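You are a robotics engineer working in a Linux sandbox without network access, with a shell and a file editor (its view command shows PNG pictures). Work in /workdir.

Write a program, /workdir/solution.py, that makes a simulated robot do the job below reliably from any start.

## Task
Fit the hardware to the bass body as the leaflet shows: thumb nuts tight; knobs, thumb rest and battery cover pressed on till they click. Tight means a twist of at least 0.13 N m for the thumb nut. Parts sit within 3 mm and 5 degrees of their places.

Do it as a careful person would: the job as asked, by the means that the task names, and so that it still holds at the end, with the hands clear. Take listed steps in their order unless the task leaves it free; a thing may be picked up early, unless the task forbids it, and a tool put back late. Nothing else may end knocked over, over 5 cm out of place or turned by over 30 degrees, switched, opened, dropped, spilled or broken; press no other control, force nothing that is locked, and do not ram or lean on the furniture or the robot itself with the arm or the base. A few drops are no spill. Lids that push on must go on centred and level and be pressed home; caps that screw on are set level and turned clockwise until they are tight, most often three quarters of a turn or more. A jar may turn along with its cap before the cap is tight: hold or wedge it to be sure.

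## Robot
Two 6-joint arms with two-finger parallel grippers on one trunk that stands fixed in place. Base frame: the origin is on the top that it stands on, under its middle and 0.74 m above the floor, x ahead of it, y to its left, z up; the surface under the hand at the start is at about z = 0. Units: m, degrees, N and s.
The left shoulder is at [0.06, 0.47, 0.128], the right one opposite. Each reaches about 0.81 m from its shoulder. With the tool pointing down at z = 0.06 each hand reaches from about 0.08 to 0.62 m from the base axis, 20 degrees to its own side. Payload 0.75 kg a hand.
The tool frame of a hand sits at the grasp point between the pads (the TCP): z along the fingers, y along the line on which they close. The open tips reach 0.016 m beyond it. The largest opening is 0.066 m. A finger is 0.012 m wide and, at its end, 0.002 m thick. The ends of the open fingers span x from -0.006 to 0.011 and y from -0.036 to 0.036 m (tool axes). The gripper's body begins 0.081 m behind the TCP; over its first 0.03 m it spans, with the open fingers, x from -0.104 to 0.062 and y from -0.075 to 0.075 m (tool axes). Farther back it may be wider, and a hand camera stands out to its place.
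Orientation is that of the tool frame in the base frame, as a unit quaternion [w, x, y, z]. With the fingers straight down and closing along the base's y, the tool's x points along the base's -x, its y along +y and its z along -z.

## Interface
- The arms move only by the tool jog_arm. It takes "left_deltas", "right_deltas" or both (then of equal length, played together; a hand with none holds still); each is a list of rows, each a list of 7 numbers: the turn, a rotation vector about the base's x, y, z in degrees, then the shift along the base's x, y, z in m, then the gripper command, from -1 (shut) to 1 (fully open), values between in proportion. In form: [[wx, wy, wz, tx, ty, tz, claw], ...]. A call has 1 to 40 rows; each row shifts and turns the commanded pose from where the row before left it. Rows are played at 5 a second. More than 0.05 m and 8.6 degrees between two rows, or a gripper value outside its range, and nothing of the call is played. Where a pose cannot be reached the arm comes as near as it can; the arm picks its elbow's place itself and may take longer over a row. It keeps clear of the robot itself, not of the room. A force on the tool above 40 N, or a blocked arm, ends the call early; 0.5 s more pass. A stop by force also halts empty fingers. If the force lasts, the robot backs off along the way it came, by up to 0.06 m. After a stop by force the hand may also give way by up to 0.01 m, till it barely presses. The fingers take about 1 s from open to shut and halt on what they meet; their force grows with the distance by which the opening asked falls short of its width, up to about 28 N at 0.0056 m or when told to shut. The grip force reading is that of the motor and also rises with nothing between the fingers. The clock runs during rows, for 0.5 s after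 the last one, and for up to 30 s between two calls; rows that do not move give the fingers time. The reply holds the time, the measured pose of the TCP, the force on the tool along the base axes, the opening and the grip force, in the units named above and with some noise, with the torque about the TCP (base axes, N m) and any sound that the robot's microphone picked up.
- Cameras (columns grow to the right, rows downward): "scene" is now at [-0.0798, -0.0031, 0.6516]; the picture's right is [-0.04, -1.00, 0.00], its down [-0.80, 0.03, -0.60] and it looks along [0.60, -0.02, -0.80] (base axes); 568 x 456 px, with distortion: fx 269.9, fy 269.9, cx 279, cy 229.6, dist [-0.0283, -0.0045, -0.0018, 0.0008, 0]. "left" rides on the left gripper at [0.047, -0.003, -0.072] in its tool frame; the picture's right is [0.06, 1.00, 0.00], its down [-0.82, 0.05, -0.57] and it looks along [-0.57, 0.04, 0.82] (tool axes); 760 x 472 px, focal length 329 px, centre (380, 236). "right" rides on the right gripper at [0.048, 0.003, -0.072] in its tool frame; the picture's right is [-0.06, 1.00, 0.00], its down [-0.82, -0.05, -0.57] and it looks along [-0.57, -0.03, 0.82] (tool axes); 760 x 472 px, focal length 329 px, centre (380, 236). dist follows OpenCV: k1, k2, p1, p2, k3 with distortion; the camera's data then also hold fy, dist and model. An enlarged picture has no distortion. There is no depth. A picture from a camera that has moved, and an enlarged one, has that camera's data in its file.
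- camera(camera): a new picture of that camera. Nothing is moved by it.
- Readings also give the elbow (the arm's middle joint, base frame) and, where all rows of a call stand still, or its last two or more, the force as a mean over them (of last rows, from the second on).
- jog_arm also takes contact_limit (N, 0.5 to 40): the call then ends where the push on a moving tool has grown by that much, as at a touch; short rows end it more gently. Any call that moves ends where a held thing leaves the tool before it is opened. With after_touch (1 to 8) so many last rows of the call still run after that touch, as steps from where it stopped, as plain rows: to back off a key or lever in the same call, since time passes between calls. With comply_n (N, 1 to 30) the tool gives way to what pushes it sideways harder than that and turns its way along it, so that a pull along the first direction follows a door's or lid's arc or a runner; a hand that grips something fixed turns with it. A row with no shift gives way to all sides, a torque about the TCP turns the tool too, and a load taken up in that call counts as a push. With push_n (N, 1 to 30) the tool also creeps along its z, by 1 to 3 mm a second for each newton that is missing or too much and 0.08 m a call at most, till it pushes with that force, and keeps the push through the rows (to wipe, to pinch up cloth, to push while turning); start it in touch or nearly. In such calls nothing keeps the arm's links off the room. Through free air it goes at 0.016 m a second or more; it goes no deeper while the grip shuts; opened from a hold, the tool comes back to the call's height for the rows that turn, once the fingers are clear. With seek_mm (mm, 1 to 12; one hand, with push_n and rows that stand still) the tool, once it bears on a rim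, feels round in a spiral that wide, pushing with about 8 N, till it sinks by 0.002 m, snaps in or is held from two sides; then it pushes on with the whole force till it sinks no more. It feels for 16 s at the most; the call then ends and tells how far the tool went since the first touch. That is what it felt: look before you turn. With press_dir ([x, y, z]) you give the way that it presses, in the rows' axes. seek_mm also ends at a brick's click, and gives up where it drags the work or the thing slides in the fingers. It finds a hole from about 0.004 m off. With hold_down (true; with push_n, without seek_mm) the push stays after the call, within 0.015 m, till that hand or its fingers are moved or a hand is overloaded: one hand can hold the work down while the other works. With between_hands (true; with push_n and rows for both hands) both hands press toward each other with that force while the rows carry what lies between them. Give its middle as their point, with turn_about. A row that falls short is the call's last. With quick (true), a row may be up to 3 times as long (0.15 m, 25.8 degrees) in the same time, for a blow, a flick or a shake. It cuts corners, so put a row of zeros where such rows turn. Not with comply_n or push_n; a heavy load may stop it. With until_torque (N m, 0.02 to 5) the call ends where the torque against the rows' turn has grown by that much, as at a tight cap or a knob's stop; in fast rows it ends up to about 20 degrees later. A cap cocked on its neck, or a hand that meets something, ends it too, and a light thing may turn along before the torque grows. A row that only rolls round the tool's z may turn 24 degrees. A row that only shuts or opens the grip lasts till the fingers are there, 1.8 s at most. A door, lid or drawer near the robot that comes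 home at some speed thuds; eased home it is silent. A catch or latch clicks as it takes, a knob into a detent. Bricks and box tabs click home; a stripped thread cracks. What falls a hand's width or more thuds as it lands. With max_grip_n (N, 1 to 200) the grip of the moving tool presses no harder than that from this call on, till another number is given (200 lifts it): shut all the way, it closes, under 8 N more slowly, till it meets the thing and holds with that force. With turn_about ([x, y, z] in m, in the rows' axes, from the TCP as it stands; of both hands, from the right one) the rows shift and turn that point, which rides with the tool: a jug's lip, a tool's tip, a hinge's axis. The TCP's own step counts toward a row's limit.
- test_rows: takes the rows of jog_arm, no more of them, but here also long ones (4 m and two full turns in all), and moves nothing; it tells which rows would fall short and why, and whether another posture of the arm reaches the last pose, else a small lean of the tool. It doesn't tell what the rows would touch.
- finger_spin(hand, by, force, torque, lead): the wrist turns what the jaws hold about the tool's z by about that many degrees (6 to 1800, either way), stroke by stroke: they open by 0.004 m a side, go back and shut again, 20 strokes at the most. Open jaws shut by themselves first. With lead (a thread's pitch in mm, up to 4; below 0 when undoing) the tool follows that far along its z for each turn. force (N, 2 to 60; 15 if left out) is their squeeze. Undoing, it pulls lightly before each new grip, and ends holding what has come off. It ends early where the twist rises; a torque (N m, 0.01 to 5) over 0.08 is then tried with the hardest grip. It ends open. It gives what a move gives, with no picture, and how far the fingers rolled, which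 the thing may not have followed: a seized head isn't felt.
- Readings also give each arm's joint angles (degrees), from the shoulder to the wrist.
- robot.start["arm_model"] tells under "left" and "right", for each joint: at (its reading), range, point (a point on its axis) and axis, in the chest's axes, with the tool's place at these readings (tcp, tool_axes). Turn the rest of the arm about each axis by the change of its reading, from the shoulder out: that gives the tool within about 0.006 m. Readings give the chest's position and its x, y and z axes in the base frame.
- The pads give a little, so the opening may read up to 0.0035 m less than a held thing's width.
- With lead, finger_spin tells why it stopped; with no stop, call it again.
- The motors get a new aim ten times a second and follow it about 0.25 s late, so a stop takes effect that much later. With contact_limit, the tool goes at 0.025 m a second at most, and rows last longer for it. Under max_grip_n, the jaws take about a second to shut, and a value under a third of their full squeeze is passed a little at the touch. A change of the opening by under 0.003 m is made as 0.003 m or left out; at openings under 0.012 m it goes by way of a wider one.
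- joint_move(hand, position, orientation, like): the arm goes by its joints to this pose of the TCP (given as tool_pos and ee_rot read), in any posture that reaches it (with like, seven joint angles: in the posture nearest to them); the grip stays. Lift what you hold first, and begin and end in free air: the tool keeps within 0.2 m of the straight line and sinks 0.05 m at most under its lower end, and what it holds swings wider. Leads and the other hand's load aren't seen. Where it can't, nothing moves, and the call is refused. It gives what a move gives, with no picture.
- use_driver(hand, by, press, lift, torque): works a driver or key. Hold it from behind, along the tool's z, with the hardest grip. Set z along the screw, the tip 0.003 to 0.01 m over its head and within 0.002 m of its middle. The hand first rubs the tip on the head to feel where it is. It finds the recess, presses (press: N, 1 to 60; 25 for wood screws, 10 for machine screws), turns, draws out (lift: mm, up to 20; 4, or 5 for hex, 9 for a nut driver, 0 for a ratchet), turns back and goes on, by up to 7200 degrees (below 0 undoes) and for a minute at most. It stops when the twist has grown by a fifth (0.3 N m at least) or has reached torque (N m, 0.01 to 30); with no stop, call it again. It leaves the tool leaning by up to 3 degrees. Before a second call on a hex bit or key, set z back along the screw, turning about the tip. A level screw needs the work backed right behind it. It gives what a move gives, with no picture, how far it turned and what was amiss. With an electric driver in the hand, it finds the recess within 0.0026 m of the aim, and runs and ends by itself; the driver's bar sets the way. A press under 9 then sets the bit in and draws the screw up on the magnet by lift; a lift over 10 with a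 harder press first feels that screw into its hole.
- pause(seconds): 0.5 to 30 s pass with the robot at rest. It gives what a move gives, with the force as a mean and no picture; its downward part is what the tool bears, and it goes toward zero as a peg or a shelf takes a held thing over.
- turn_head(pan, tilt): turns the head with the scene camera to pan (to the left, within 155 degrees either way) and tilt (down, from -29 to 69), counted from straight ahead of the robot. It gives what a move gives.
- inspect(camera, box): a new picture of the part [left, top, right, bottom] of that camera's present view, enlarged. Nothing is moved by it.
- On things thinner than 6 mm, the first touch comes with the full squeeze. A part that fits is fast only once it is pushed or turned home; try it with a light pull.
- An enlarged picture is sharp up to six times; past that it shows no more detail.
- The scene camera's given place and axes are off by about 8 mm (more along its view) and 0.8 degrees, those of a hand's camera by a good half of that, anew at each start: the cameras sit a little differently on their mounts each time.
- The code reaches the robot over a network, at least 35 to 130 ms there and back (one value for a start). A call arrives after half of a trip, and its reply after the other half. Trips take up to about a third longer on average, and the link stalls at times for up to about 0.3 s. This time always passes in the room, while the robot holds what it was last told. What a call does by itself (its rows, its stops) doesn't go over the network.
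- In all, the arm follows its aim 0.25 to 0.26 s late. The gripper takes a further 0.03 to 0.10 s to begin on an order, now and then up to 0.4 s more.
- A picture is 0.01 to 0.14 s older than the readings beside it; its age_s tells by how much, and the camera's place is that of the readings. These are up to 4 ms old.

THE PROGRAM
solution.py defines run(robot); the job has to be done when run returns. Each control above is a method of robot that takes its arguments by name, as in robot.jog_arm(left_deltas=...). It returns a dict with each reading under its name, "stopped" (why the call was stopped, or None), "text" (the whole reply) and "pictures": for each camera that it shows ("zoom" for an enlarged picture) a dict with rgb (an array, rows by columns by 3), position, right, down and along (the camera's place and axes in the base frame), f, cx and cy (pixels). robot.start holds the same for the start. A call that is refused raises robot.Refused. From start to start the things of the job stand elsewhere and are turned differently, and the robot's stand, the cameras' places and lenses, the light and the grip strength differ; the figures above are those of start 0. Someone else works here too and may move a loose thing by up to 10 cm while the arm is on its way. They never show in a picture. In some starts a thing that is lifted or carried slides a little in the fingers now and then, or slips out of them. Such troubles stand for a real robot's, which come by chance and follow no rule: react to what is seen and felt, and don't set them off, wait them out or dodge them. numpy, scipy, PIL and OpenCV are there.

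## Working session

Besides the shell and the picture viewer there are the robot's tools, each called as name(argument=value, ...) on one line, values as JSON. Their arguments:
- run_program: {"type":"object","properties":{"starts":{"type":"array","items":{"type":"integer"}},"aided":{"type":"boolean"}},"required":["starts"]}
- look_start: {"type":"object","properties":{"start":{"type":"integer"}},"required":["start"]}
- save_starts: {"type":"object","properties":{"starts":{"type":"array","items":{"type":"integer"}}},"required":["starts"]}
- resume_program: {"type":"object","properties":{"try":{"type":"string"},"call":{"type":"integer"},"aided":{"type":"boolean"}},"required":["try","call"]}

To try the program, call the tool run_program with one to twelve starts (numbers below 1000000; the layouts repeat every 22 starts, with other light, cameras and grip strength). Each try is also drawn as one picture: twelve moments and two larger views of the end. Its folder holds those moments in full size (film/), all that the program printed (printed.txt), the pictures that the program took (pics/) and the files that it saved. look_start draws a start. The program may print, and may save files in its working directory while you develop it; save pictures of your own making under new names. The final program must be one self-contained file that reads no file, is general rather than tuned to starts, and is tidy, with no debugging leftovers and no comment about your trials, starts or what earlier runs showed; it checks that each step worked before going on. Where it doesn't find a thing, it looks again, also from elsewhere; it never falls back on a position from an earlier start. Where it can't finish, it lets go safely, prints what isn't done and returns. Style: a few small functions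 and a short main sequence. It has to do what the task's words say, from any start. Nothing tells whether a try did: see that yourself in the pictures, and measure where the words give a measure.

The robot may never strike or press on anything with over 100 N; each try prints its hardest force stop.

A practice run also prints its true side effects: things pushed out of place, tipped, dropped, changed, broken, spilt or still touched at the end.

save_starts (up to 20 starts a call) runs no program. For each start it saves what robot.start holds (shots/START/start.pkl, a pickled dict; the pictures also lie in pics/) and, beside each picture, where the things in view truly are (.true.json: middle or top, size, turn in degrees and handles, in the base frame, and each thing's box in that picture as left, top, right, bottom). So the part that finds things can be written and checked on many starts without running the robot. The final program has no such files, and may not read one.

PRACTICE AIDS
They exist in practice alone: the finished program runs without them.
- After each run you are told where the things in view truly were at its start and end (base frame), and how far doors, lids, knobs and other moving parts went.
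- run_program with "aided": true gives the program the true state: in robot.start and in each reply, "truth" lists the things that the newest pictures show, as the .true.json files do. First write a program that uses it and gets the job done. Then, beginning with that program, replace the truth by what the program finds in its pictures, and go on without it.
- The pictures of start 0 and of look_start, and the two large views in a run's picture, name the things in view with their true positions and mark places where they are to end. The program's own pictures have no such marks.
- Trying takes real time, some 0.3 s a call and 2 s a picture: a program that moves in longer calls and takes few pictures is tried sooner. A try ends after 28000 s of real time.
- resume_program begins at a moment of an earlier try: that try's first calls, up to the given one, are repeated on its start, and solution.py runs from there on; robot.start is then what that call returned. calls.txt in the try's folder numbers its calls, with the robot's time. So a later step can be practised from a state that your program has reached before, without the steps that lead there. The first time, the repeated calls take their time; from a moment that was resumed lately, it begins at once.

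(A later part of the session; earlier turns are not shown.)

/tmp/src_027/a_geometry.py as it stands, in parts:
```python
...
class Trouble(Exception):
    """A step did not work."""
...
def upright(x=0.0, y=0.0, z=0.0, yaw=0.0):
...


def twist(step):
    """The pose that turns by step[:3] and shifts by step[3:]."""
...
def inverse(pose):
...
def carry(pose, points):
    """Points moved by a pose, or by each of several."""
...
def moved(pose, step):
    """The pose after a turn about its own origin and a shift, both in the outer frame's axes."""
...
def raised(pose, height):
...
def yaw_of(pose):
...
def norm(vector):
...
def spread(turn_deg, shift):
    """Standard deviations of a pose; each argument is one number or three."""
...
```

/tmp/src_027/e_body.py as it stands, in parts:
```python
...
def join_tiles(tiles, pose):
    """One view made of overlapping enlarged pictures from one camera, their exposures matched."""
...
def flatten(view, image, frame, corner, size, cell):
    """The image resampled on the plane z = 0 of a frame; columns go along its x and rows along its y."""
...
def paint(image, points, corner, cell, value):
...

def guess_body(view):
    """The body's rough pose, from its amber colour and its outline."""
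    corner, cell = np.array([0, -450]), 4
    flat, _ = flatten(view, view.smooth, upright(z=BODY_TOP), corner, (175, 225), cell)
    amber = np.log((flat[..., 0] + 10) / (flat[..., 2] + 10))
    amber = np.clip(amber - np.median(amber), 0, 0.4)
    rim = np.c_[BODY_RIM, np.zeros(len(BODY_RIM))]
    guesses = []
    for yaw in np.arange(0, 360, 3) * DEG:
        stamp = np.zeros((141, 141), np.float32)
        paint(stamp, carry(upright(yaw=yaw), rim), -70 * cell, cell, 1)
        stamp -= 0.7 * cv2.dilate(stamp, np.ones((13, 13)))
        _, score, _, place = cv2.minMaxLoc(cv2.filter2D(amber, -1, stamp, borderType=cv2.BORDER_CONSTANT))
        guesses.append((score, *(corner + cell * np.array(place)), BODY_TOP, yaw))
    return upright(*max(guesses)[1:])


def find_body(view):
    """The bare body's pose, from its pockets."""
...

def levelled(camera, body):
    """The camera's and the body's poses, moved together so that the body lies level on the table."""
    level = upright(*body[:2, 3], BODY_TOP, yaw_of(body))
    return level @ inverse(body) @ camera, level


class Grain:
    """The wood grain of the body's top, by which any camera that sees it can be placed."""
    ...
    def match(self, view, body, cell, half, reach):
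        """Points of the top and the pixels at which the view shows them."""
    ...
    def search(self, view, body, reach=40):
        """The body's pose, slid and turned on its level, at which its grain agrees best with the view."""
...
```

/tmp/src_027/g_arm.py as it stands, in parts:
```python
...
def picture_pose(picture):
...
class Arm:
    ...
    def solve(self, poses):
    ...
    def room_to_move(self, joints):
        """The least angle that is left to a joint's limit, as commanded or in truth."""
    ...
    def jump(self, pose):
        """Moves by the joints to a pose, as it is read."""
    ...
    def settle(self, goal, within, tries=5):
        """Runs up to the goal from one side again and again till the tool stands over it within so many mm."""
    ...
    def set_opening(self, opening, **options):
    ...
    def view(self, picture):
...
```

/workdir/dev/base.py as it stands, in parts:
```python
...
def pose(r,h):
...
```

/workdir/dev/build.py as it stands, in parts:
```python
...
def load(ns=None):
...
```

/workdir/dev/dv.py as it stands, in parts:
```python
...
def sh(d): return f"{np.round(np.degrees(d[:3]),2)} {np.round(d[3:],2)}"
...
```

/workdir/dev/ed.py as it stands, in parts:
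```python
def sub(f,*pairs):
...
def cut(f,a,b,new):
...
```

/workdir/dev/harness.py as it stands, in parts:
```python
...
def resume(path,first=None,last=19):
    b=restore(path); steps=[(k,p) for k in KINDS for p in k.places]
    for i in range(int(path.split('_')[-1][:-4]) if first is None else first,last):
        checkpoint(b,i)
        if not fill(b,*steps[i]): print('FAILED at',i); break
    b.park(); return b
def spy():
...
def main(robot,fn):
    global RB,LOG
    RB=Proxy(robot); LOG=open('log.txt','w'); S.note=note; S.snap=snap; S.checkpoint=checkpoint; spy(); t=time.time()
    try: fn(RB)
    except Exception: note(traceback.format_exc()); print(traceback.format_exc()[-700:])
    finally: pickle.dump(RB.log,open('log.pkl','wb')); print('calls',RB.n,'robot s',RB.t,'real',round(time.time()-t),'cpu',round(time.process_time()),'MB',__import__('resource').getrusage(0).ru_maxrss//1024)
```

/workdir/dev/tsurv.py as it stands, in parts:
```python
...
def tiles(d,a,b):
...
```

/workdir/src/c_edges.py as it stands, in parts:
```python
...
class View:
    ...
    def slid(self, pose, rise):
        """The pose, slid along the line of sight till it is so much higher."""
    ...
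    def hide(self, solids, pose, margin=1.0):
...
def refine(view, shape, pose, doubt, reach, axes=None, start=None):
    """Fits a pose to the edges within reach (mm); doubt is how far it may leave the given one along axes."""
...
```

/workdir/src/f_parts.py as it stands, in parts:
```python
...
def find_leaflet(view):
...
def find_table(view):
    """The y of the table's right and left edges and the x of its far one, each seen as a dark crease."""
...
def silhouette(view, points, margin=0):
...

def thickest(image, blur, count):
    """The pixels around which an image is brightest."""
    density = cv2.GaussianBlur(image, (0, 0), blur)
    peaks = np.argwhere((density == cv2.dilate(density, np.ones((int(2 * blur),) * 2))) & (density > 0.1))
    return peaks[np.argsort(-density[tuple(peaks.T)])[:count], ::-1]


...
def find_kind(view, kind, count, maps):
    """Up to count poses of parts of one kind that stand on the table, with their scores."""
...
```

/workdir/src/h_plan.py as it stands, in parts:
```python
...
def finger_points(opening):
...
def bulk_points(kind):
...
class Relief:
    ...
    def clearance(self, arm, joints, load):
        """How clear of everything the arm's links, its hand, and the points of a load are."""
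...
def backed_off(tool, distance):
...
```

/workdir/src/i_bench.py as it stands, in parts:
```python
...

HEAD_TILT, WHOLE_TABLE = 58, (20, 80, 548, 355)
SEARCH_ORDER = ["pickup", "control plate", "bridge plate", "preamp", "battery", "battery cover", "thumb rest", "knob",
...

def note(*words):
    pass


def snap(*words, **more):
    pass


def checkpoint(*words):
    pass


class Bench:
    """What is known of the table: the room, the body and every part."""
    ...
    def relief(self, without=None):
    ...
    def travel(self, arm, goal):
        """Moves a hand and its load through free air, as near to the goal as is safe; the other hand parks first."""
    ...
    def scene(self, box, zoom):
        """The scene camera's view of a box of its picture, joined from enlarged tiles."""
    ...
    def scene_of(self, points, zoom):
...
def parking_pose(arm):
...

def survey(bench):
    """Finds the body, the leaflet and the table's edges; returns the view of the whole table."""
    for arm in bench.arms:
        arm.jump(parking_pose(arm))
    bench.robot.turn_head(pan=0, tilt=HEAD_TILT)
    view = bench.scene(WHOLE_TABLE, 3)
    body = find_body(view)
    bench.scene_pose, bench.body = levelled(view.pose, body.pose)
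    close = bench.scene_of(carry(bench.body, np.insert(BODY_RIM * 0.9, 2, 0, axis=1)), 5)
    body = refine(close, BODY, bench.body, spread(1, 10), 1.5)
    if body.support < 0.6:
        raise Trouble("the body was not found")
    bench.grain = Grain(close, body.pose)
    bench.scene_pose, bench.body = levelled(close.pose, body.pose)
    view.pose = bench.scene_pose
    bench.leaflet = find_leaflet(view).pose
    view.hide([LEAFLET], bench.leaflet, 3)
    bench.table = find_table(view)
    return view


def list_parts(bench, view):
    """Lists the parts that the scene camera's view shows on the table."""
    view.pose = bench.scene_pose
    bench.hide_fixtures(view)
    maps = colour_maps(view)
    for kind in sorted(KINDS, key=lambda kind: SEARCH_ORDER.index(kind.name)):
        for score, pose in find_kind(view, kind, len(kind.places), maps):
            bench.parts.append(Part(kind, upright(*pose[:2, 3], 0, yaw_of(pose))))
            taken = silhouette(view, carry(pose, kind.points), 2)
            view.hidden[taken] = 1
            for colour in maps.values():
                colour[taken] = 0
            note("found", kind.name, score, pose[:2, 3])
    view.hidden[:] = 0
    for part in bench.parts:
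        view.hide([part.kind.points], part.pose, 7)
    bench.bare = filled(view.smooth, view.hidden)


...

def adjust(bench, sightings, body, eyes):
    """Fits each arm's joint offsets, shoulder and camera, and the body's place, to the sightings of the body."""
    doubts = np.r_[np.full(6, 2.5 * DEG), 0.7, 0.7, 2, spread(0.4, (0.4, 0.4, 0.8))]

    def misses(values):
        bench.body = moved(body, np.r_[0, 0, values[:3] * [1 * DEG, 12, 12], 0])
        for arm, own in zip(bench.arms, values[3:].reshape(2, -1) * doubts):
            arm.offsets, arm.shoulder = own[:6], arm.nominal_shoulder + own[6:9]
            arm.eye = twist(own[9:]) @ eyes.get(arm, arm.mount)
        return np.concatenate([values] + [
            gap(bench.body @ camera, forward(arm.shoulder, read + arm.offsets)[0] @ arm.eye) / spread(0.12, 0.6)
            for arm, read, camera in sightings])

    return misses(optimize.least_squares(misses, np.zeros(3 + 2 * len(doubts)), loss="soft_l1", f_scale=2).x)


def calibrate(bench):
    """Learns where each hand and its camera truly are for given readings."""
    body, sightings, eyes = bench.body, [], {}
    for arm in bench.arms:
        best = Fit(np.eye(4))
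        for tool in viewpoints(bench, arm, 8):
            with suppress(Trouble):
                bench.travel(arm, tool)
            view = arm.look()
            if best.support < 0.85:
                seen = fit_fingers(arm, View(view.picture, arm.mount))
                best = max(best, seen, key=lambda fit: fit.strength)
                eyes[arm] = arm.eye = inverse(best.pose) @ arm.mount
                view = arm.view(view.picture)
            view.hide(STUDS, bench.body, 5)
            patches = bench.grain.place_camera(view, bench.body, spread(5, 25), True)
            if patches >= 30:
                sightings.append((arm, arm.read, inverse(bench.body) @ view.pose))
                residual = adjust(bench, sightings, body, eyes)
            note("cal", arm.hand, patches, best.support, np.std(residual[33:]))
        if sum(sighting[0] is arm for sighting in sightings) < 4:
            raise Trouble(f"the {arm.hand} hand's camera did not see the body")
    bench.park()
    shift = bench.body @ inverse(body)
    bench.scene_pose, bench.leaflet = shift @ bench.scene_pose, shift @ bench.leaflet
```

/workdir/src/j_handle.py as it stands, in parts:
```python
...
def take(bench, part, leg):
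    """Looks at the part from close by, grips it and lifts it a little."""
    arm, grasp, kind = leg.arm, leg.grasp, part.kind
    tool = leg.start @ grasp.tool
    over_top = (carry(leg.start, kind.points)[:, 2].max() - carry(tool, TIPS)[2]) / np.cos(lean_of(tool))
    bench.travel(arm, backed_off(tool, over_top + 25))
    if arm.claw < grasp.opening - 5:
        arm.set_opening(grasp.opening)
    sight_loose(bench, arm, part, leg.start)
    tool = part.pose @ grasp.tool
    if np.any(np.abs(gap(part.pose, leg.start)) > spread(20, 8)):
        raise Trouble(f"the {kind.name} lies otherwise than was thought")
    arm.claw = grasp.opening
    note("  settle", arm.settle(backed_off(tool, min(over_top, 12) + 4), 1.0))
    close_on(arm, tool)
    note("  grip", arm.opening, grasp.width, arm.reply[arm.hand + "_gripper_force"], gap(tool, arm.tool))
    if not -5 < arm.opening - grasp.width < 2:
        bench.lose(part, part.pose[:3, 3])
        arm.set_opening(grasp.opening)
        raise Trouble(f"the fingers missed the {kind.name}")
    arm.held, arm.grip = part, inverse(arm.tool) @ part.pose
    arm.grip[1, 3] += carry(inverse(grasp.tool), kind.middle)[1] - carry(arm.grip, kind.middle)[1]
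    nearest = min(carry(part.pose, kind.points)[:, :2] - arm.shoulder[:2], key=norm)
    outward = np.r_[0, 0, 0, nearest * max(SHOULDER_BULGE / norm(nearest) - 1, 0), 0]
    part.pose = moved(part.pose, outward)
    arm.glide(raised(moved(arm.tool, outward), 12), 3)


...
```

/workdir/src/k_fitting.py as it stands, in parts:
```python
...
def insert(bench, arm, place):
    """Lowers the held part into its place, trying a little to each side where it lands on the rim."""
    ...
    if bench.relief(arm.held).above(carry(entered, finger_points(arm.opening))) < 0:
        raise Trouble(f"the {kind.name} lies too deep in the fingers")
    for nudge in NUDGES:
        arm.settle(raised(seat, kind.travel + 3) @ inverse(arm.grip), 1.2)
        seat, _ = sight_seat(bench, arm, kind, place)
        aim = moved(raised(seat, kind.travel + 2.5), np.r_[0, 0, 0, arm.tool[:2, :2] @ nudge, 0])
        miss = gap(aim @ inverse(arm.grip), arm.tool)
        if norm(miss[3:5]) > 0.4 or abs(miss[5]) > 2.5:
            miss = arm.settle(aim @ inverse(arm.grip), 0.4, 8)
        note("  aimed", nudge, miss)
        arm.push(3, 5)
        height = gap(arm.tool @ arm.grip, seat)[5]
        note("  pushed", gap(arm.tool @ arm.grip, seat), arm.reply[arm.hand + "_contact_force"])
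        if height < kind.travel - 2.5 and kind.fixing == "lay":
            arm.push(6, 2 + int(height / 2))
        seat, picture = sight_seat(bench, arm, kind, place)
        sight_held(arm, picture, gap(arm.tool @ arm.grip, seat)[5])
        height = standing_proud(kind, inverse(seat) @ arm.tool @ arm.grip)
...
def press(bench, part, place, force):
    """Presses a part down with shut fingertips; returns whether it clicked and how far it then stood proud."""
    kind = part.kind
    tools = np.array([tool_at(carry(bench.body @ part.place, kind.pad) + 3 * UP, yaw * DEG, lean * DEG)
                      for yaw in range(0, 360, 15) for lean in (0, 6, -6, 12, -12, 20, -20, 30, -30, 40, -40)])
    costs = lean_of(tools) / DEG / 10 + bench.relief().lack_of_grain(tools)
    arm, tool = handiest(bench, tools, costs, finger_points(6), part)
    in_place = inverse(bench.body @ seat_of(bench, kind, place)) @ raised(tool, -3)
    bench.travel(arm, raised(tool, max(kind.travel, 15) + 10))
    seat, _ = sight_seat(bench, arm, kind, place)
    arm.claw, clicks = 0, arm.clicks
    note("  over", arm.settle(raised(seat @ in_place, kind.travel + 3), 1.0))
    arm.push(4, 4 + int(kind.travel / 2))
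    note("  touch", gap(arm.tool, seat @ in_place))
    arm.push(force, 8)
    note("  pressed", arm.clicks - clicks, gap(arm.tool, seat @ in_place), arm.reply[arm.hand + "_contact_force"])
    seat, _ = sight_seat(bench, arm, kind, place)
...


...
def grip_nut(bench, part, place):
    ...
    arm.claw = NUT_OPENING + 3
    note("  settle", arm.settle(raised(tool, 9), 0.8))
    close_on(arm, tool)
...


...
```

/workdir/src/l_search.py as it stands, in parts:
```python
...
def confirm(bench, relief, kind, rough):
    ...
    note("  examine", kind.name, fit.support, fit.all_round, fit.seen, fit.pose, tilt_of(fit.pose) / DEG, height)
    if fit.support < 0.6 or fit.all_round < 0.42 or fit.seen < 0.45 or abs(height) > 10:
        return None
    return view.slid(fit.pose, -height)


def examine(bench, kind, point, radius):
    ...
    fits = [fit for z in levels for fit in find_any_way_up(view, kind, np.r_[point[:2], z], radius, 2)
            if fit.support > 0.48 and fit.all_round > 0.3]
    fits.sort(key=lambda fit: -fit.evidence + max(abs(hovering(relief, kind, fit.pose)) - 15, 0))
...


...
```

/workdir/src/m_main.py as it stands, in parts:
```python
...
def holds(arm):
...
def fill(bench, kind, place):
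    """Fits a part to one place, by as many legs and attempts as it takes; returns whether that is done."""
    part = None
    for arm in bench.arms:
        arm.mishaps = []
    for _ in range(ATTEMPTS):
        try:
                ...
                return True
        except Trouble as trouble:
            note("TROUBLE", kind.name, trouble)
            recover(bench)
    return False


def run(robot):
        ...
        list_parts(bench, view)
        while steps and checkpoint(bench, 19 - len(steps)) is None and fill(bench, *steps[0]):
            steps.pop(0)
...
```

View /tmp/a.png

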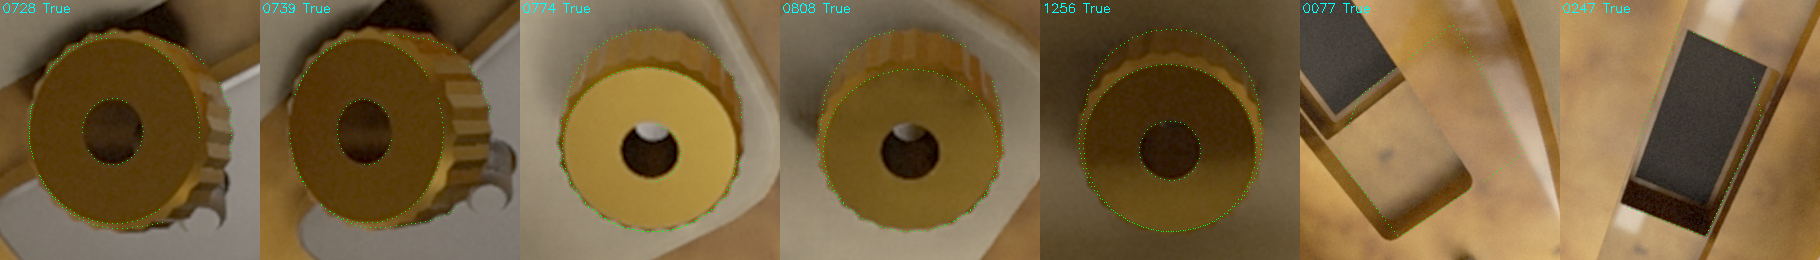

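```bash
cd /workdir/dev && python3 - <<'E'
from ed import *
sub('f_parts.py','def thickest(','''def has_colour(view, kind, pose):
    """Whether a red or a blue part's colour shows within its outline; other colours are too like their surroundings."""
    r, g, b = view.smooth[silhouette(view, carry(pose, kind.points))].T + 10
    showing = {"red": r > 2 * g, "blue": b > 1.2 * r}.get(kind.colour, r > 0)
    return showing.sum() > 0.04 * len(showing)


def thickest(''')
sub('l_search.py','''    if fit.support < 0.6 or fit.all_round < 0.42 or fit.seen < 0.45 or abs(height) > 10:
        return None
    return view.slid(fit.pose, -height)''','''    clear = fit.support > (0.6 if kind.colour == "pale" else 0.68) and fit.all_round > 0.42 and fit.seen > 0.45
    return view.slid(fit.pose, -height) if clear and abs(height) < 10 and has_colour(view, kind, fit.pose) else None''',
'if fit.support > 0.48 and fit.all_round > 0.3]','if fit.support > 0.42 and fit.all_round > 0.25 and has_colour(view, kind, fit.pose)]')
E
cat > /tmp/t1.py <<'E'
import sys; sys.path.insert(0,'/workdir/dev')
from dv import *
from tsurv import tiles
T=tiles('/workdir/runs/027_start40',0,6); v=join_tiles(T,picture_pose(T[0]))
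corner, cell = np.array([0, -450]), 4
flat,_=flatten(v,v.smooth,upright(z=BODY_TOP),corner,(175,225),cell)
amber = np.log((flat[..., 0] + 10) / (flat[..., 2] + 10)); amber = np.clip(amber - np.median(amber), 0, 0.4)
a=cv2.resize(v.rgb,None,fx=.6,fy=.6); b=cv2.resize((amber*600).astype(np.uint8),None,fx=2,fy=2); b=np.dstack([b]*3)
H=max(a.shape[0],b.shape[0]); cv2.imwrite('/tmp/a.png',np.hstack([np.pad(x,((0,H-x.shape[0]),(0,0),(0,0))) for x in (a,b)])[:,:,::-1])
E
python3 /tmp/t1.py
```

```text
(no output)
```

View /tmp/a.png

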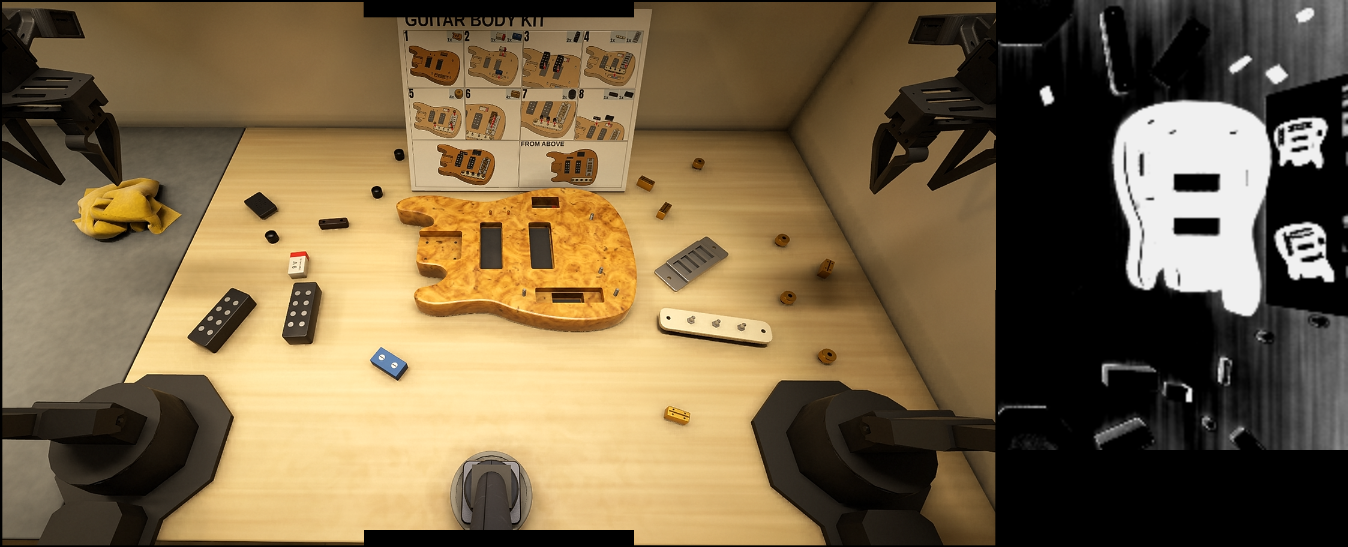

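```bash
cd /workdir/dev && cat >> /tmp/t1.py <<'E'
g=guess_body(v); print(g[:3,3],yaw_of(g)/DEG); f=find_body(v); print(f.pose[:3,3],yaw_of(f.pose)/DEG,f.support)
L=pickle.load(open('/workdir/runs/027_start40/log.pkl','rb'))
print([ (t['centre'],t['yaw']) for n,k,r in L for t in r.get('truth') or [] if t['name']=='bass body'][:1])
for ring in (0.7,0.5,0.35):
    rim = np.c_[BODY_RIM, np.zeros(len(BODY_RIM))]; G=[]
    for yaw in np.arange(0, 360, 3) * DEG:
        stamp = np.zeros((141, 141), np.float32); paint(stamp, carry(upright(yaw=yaw), rim), -70 * cell, cell, 1)
        stamp -= ring * cv2.dilate(stamp, np.ones((13, 13)))
        _, score, _, place = cv2.minMaxLoc(cv2.filter2D(amber, -1, stamp, borderType=cv2.BORDER_CONSTANT)); G.append((round(score), *(corner + cell * np.array(place)).tolist(), round(yaw/DEG)))
    print(ring,sorted(G)[::-1][:6])
E
python3 /tmp/t1.py; cat ../runs/027_start40/printed.txt | head -5
```

```text
[ 308. -122.   40.] -5.999999999999997
[ 302.1  -128.25   37.22] -1.485204777611436 0.38806710645150794
[([0.384, -0.03, 0.028], -89.0)]
0.7 [(360, 308, -122, 354), (358, 468, -134, 189), (357, 468, -130, 192), (354, 308, -122, 351), (354, 304, -126, 357), (353, 308, -118, 348)]
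0.5 [(809, 388, -6, 279), (803, 404, -2, 270), (803, 384, 2, 267), (802, 400, -2, 273), (797, 392, -6, 276), (791, 392, -6, 261)]
0.35 [(1179, 388, -2, 279), (1178, 404, -2, 270), (1178, 400, -2, 273), (1175, 384, 2, 267), (1171, 392, -6, 276), (1160, 392, -2, 264)]
Stopped: the body was not found
Not fitted: battery, preamp, pickup, pickup, control plate, bridge plate, thumb nut, thumb nut, thumb nut, thumb nut, saddle, saddle, saddle, saddle, knob, knob, knob, thumb rest, battery cover
calls 11 robot s 4.9 real 8 cpu 2 MB 201
```

```bash
cd /workdir/dev && python3 - <<'E'
from ed import *
cut('e_body.py','def guess_body','def levelled','''def guess_body(view, count):
    """Rough poses that the body may have, from its amber colour, its outline and its two black pockets."""
    corner, cell = np.array([0, -450]), 4
    flat, _ = flatten(view, view.smooth, upright(z=BODY_TOP), corner, (175, 225), cell)
    amber = np.log((flat[..., 0] + 10) / (flat[..., 2] + 10))
    amber = np.clip(amber - np.median(amber), 0, 0.4)
    guesses = []
    for yaw in np.arange(0, 360, 3) * DEG:
        stamp = np.zeros((141, 141), np.float32)
        for side_wall in (0, -12, -24):
            paint(stamp, carry(upright(side_wall, yaw=yaw), np.insert(BODY_RIM, 2, 0, axis=1)), -70 * cell, cell, 1)
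        stamp -= 0.5 * cv2.dilate(stamp, np.ones((13, 13)))
        for mouth, _ in POCKETS[:2]:
            paint(stamp, carry(upright(yaw=yaw), mouth), -70 * cell, cell, -1)
        _, score, _, place = cv2.minMaxLoc(cv2.filter2D(amber, -1, stamp, borderType=cv2.BORDER_CONSTANT))
        guesses.append((score, upright(*(corner + cell * np.array(place)), BODY_TOP, yaw)))
    distinct = []
    for _, pose in sorted(guesses, key=lambda guess: -guess[0]):
        if all(norm(gap(pose, other) / spread(7, 20)) > 1 for other in distinct):
            distinct.append(pose)
    return distinct[:count]


def find_body(view):
    """The bare body's pose, from its pockets."""
    fits = []
    for guess in guess_body(view, 5):
        poses = [guess @ upright(z=z, yaw=yaw * DEG) for yaw in np.arange(-4, 4.1) for z in (-15, 0, 15)]
        fits += [refine(view, BODY, pose, spread(1, 10), 3) for pose in search(view, BODY, poses, 20, 2, 4)]
    return max(fits, key=lambda fit: fit.support)


''')
cut('i_bench.py','def survey(','def list_parts','''def survey(bench):
    """Finds the body, the leaflet and the table's edges; returns the view of the whole table."""
    for arm in bench.arms:
        arm.jump(parking_pose(arm))
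    for pan, tilt in HEAD_AIMS:
        bench.robot.turn_head(pan=pan, tilt=tilt)
        bench.scene_pose = None
        view = bench.scene(WHOLE_TABLE, 3)
        bench.scene_pose, bench.body = levelled(view.pose, find_body(view).pose)
        close = bench.scene_of(carry(bench.body, np.insert(BODY_RIM * 0.9, 2, 0, axis=1)), 5)
        body = refine(close, BODY, bench.body, spread(1, 10), 1.5)
        if body.support > 0.6:
            break
    else:
        raise Trouble("the body was not found")
    bench.grain = Grain(close, body.pose)
    bench.scene_pose, bench.body = levelled(close.pose, body.pose)
    view.pose = bench.scene_pose
    bench.leaflet = find_leaflet(view).pose
    view.hide([LEAFLET], bench.leaflet, 3)
    bench.table = find_table(view)
    return view


''')
sub('i_bench.py','HEAD_TILT, WHOLE_TABLE = 58, (20, 80, 548, 355)','HEAD_AIMS = [(0, 58), (3, 55), (-3, 61)]  # pan and tilt in degrees\nWHOLE_TABLE = (20, 80, 548, 355)  # in the scene camera\'s picture')
E
cat > /tmp/t1.py <<'E'
import sys; sys.path.insert(0,'/workdir/dev')
from dv import *
from tsurv import tiles
for d in sorted(glob.glob('/workdir/runs/027_*')+glob.glob('/workdir/runs/026_*')+glob.glob('/workdir/runs/007_*')):
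    T=tiles(d,0,8 if '007' in d else 6); v=join_tiles(T,picture_pose(T[0])); t=time.time()
    G=guess_body(v,5); f=find_body(v); i=np.argmin([norm(gap(g,f.pose)/spread(7,20)) for g in G])
    print(d[-11:],i,sh(gap(G[0],f.pose)[[0,1,2,3,4,5]]).replace('  ',' '),round(f.support,2),round(time.time()-t,1),end=' | ')
E
python3 /tmp/t1.py | sed -E 's/\[ ?-?[0-9.]+ +-?[0-9.]+ +(-?[0-9.]+) *\] \[/\1 [/g; s/_start/:/g'
```

```text
007:22 0 -2.36 [ 4.81 1.53 -5.6 ] 0.92 1.5 | 007:23 0 2.82 [-3.61 2.96 7.95] 0.91 1.8 | 007:24 0 2.42 [0.61 1.64 2.77] 0.92 1.6 | 007:25 0 2.86 [ 2.38 0.26 -0.88] 0.93 1.7 | 007:26 0 0.06 [-4.08 2.13 3.85] 0.95 1.7 | 007:27 0 -0.19 [ 13.04  0.39 -16.02] 0.91 1.6 | 007:28 0 1.54 [-5.25 1.51 13.19] 0.9 1.8 | 007:29 0 -1.04 [-2.12 0.5  5.64] 0.95 1.9 | 007:30 0 1.13 [-0.57 -0.13 -0.92] 0.95 1.9 | 007:31 0 1.51 [-6.29 -2.16 8.07] 0.9 1.7 | 007:32 0 1.07 [ 12.12  2.6 -13.98] 0.92 1.8 | 007:33 0 0.27 [ 5.34 0.91 -5.74] 0.96 1.7 | 026:22 0 -2.22 [ 4.79 1.49 -5.38] 0.92 1.6 | 026:27 0 -0.19 [ 12.93  0.41 -15.91] 0.9 1.7 | 026:28 0 1.52 [-5.09 1.55 12.94] 0.89 1.8 | 026:31 0 1.52 [-6.3  1.84 8.18] 0.91 1.7 | 026:32 0 1.04 [ 12.29  2.52 -14.23] 0.93 1.8 | 026:33 0 0.27 [ 5.36 0.94 -5.78] 0.96 1.6 | 027:27 0 -0.15 [ 13.06  0.28 -15.99] 0.9 1.6 | 027:33 0 0.32 [ 5.26 0.87 -5.61] 0.96 1.6 | 027:34 0 -0.93 [-0.11 -1.01 1.25] 0.96 1.7 | 027:35 0 -2.2 [2.54 1.27 1.8 ] 0.89 1.7 | 027:36 0 -0.24 [-0.94 -1.64 7.78] 0.96 1.7 | 027:37 0 -2.9 [-10.4  -2.61 20.74] 0.94 1.8 | 027:38 0 -2.78 [0.37 0.77 6.59] 0.88 1.6 | 027:39 0 3.88 [-7.87 2.85 14.9 ] 0.95 1.5 | 027:40 0 2.74 [ 19.73 -2.27 -26.38] 0.91 1.5 | 027:41 0 -2.66 [-2.56 1.34 2.93] 0.95 1.7 | 
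```

```bash
cd /workdir/dev && python3 - <<'E'
from ed import *
sub('j_handle.py','    note("  settle", arm.settle(backed_off(tool, min(over_top, 12) + 4), 1.0))','    arm.settle(backed_off(tool, min(over_top, 12) + 4), 1.0)')
sub('k_fitting.py','    note("  over", arm.settle(raised(seat @ in_place, kind.travel + 3), 1.0))','    arm.settle(raised(seat @ in_place, kind.travel + 3), 1.0)',
'    note("  settle", arm.settle(raised(tool, 9), 0.8))','    arm.settle(raised(tool, 9), 0.8)',
'            miss = arm.settle(aim @ inverse(arm.grip), 0.4, 8)\n        note("  aimed", nudge, miss)','            arm.settle(aim @ inverse(arm.grip), 0.4, 8)\n        note("  aimed", nudge, gap(aim @ inverse(arm.grip), arm.tool))')
sub('g_arm.py','''                break
        return miss
''','''                break
        note("  settle", attempt, miss)
''')
sub('i_bench.py','residual = adjust(bench, sightings, body, eyes)','adjust(bench, sightings, body, eyes)','best.support, np.std(residual[33:]))','best.support)',
'    return misses(optimize.least_squares(misses, np.zeros(3 + 2 * len(doubts)), loss="soft_l1", f_scale=2).x)','    misses(optimize.least_squares(misses, np.zeros(3 + 2 * len(doubts)), loss="soft_l1", f_scale=2).x)',
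'for score, pose in find_kind(view, kind, len(kind.places), maps):','for _, pose in find_kind(view, kind, len(kind.places), maps):','kind.name, score, pose[:2, 3])','kind.name, _, pose[:2, 3])',
'''def note(*words):
    pass


def snap(*words, **more):
    pass


def checkpoint(*words):
    pass


''','')
sub('m_main.py','while steps and checkpoint(bench, 19 - len(steps)) is None and fill(bench, *steps[0]):','while steps and fill(bench, *steps[0]):',
'''    part = None
    for arm in bench.arms:
        arm.mishaps = []
''','''    checkpoint(bench, sum(part.place is not None for part in bench.parts))
    part = None
    for arm in bench.arms:
        arm.mishaps = []
''','''        except Trouble as trouble:
            note("TROUBLE", kind.name, trouble)
''','''        except Trouble as trouble:
            print(f"Trying again with the {kind.name}: {trouble}")
            note("TROUBLE", kind.name, trouble)
''')
E
cat > build.py <<'E'
import glob,sys,os,re
def text(): return ''.join(open(f).read() for f in sorted(glob.glob('/workdir/src/*.py')))
def final(): return ''.join(l for l in text().splitlines(True) if not re.match(r'\s*(note|snap|checkpoint)\(',l))
def load(ns=None):
    import types
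    m=types.ModuleType('sol'); sys.modules['sol']=m; m.note=m.snap=m.checkpoint=lambda *a,**k:None
    for f in sorted(glob.glob('/workdir/src/*.py')): exec(compile(open(f).read(),f,'exec'),m.__dict__)
    return m
if __name__=='__main__':
    t=final(); compile(t,'solution.py','exec'); open(sys.argv[1] if sys.argv[1:] else '/workdir/solution.py','w').write(t); print(len(t.splitlines()),'lines; longest',max(map(len,t.splitlines())))
E
python3 - <<'E'
s=open('/workdir/dev/harness.py').read()
s=s.replace("        checkpoint(b,i)\n","")
s=s.replace("S.checkpoint=checkpoint; spy();","S.checkpoint=checkpoint; S.print=lambda *a: None if a[0].startswith('Trying') else print(*a); spy();")
s+='''
def dropper(seed,p=0.6,kinds=None,lean=35):
    """practice only: lets go of a carried part on its way, to exercise the recovery"""
    rng=np.random.default_rng(seed); take=S.take; done={}
    def g(bench,part,leg):
        take(bench,part,leg); k=part.kind; key=(k.name,sum(q.place is not None for q in bench.parts))
        if key in done or (kinds and k.name not in kinds): return
        done[key]=1
        if rng.random()>p: return
        a=leg.arm; goal=raised(leg.goal,k.travel+22)@inverse(a.grip); t=moved(a.tool,gap(goal,a.tool)*rng.uniform(.15,.85))
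        big=k.size.max()>60; t=t@twist(np.r_[rng.uniform(-1,1,2)*(5 if big else lean)*DEG,0,0,0,0]); rel=bench.relief(part); t[2,3]=30
        load=np.vstack([finger_points(66),carry(a.grip,bulk_points(k))])
        for _ in range(40):
            if rel.clearance(a,a.solve(t),load)>16: break
            t=raised(t,4)
        if a.room_to_move(a.solve(t))<0 or t[2,3]>150: return
        bench.travel(a,t); a.set_opening(66); note('TROUBLE',k.name,'DROP'); a.opening=0; h=a.call
        raise Trouble('test')
    S.take=g; holds=S.holds; S.holds=lambda arm: holds(arm) and arm.claw==0
'''
open('/workdir/dev/harness.py','w').write(s)
E
python3 build.py /tmp/final.py; python3 -m pyflakes /tmp/final.py 2>&1 | head; grep -n "note\|snap(" /tmp/final.py | head; cat /tmp/full.py
cat > /tmp/drop.py <<'E'
import sys; sys.path.insert(0,'/workdir/dev')
import harness as H
def run(robot):
    seed=int(abs(robot.start['left_tool_pos'][2])*1e5)
    H.main(robot,lambda rb:(H.dropper(seed),H.S.run(rb)))
E
python3 tplan.py 22 | cut -c1-200
```

```text
2271 lines; longest 126
python3.13: No module named pyflakes
1667:    """Looks for a loose part near a pose, from close by, and notes where it lies."""
import sys; sys.path.insert(0,'/workdir/dev')
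import harness as H
def run(robot): H.main(robot,H.S.run)
22 23 s rows 1326  bay:L0R4, prp:L0R0, pip:L0,L0R0, coe:R0, bre:R0, tht:R0,R0,R0,R8R0, sae:R0,R0,R0,R0, knb:L0,L0R0,L8R0, tht:L8, bar:L32R4,
MB 362
```

```bash
cd /workdir && cat > /tmp/mix.py <<'E'
import sys,os; sys.path.insert(0,'/workdir/dev')
import harness as H
DROP=(35,38,39,33)
def run(robot):
    n=int(os.getcwd().split('start')[-1].split('/')[0])
    H.main(robot,lambda rb:(H.dropper(n) if n in DROP else None,H.S.run(rb)))
E
cp /tmp/mix.py solution.py
```

```text
(no output)
```

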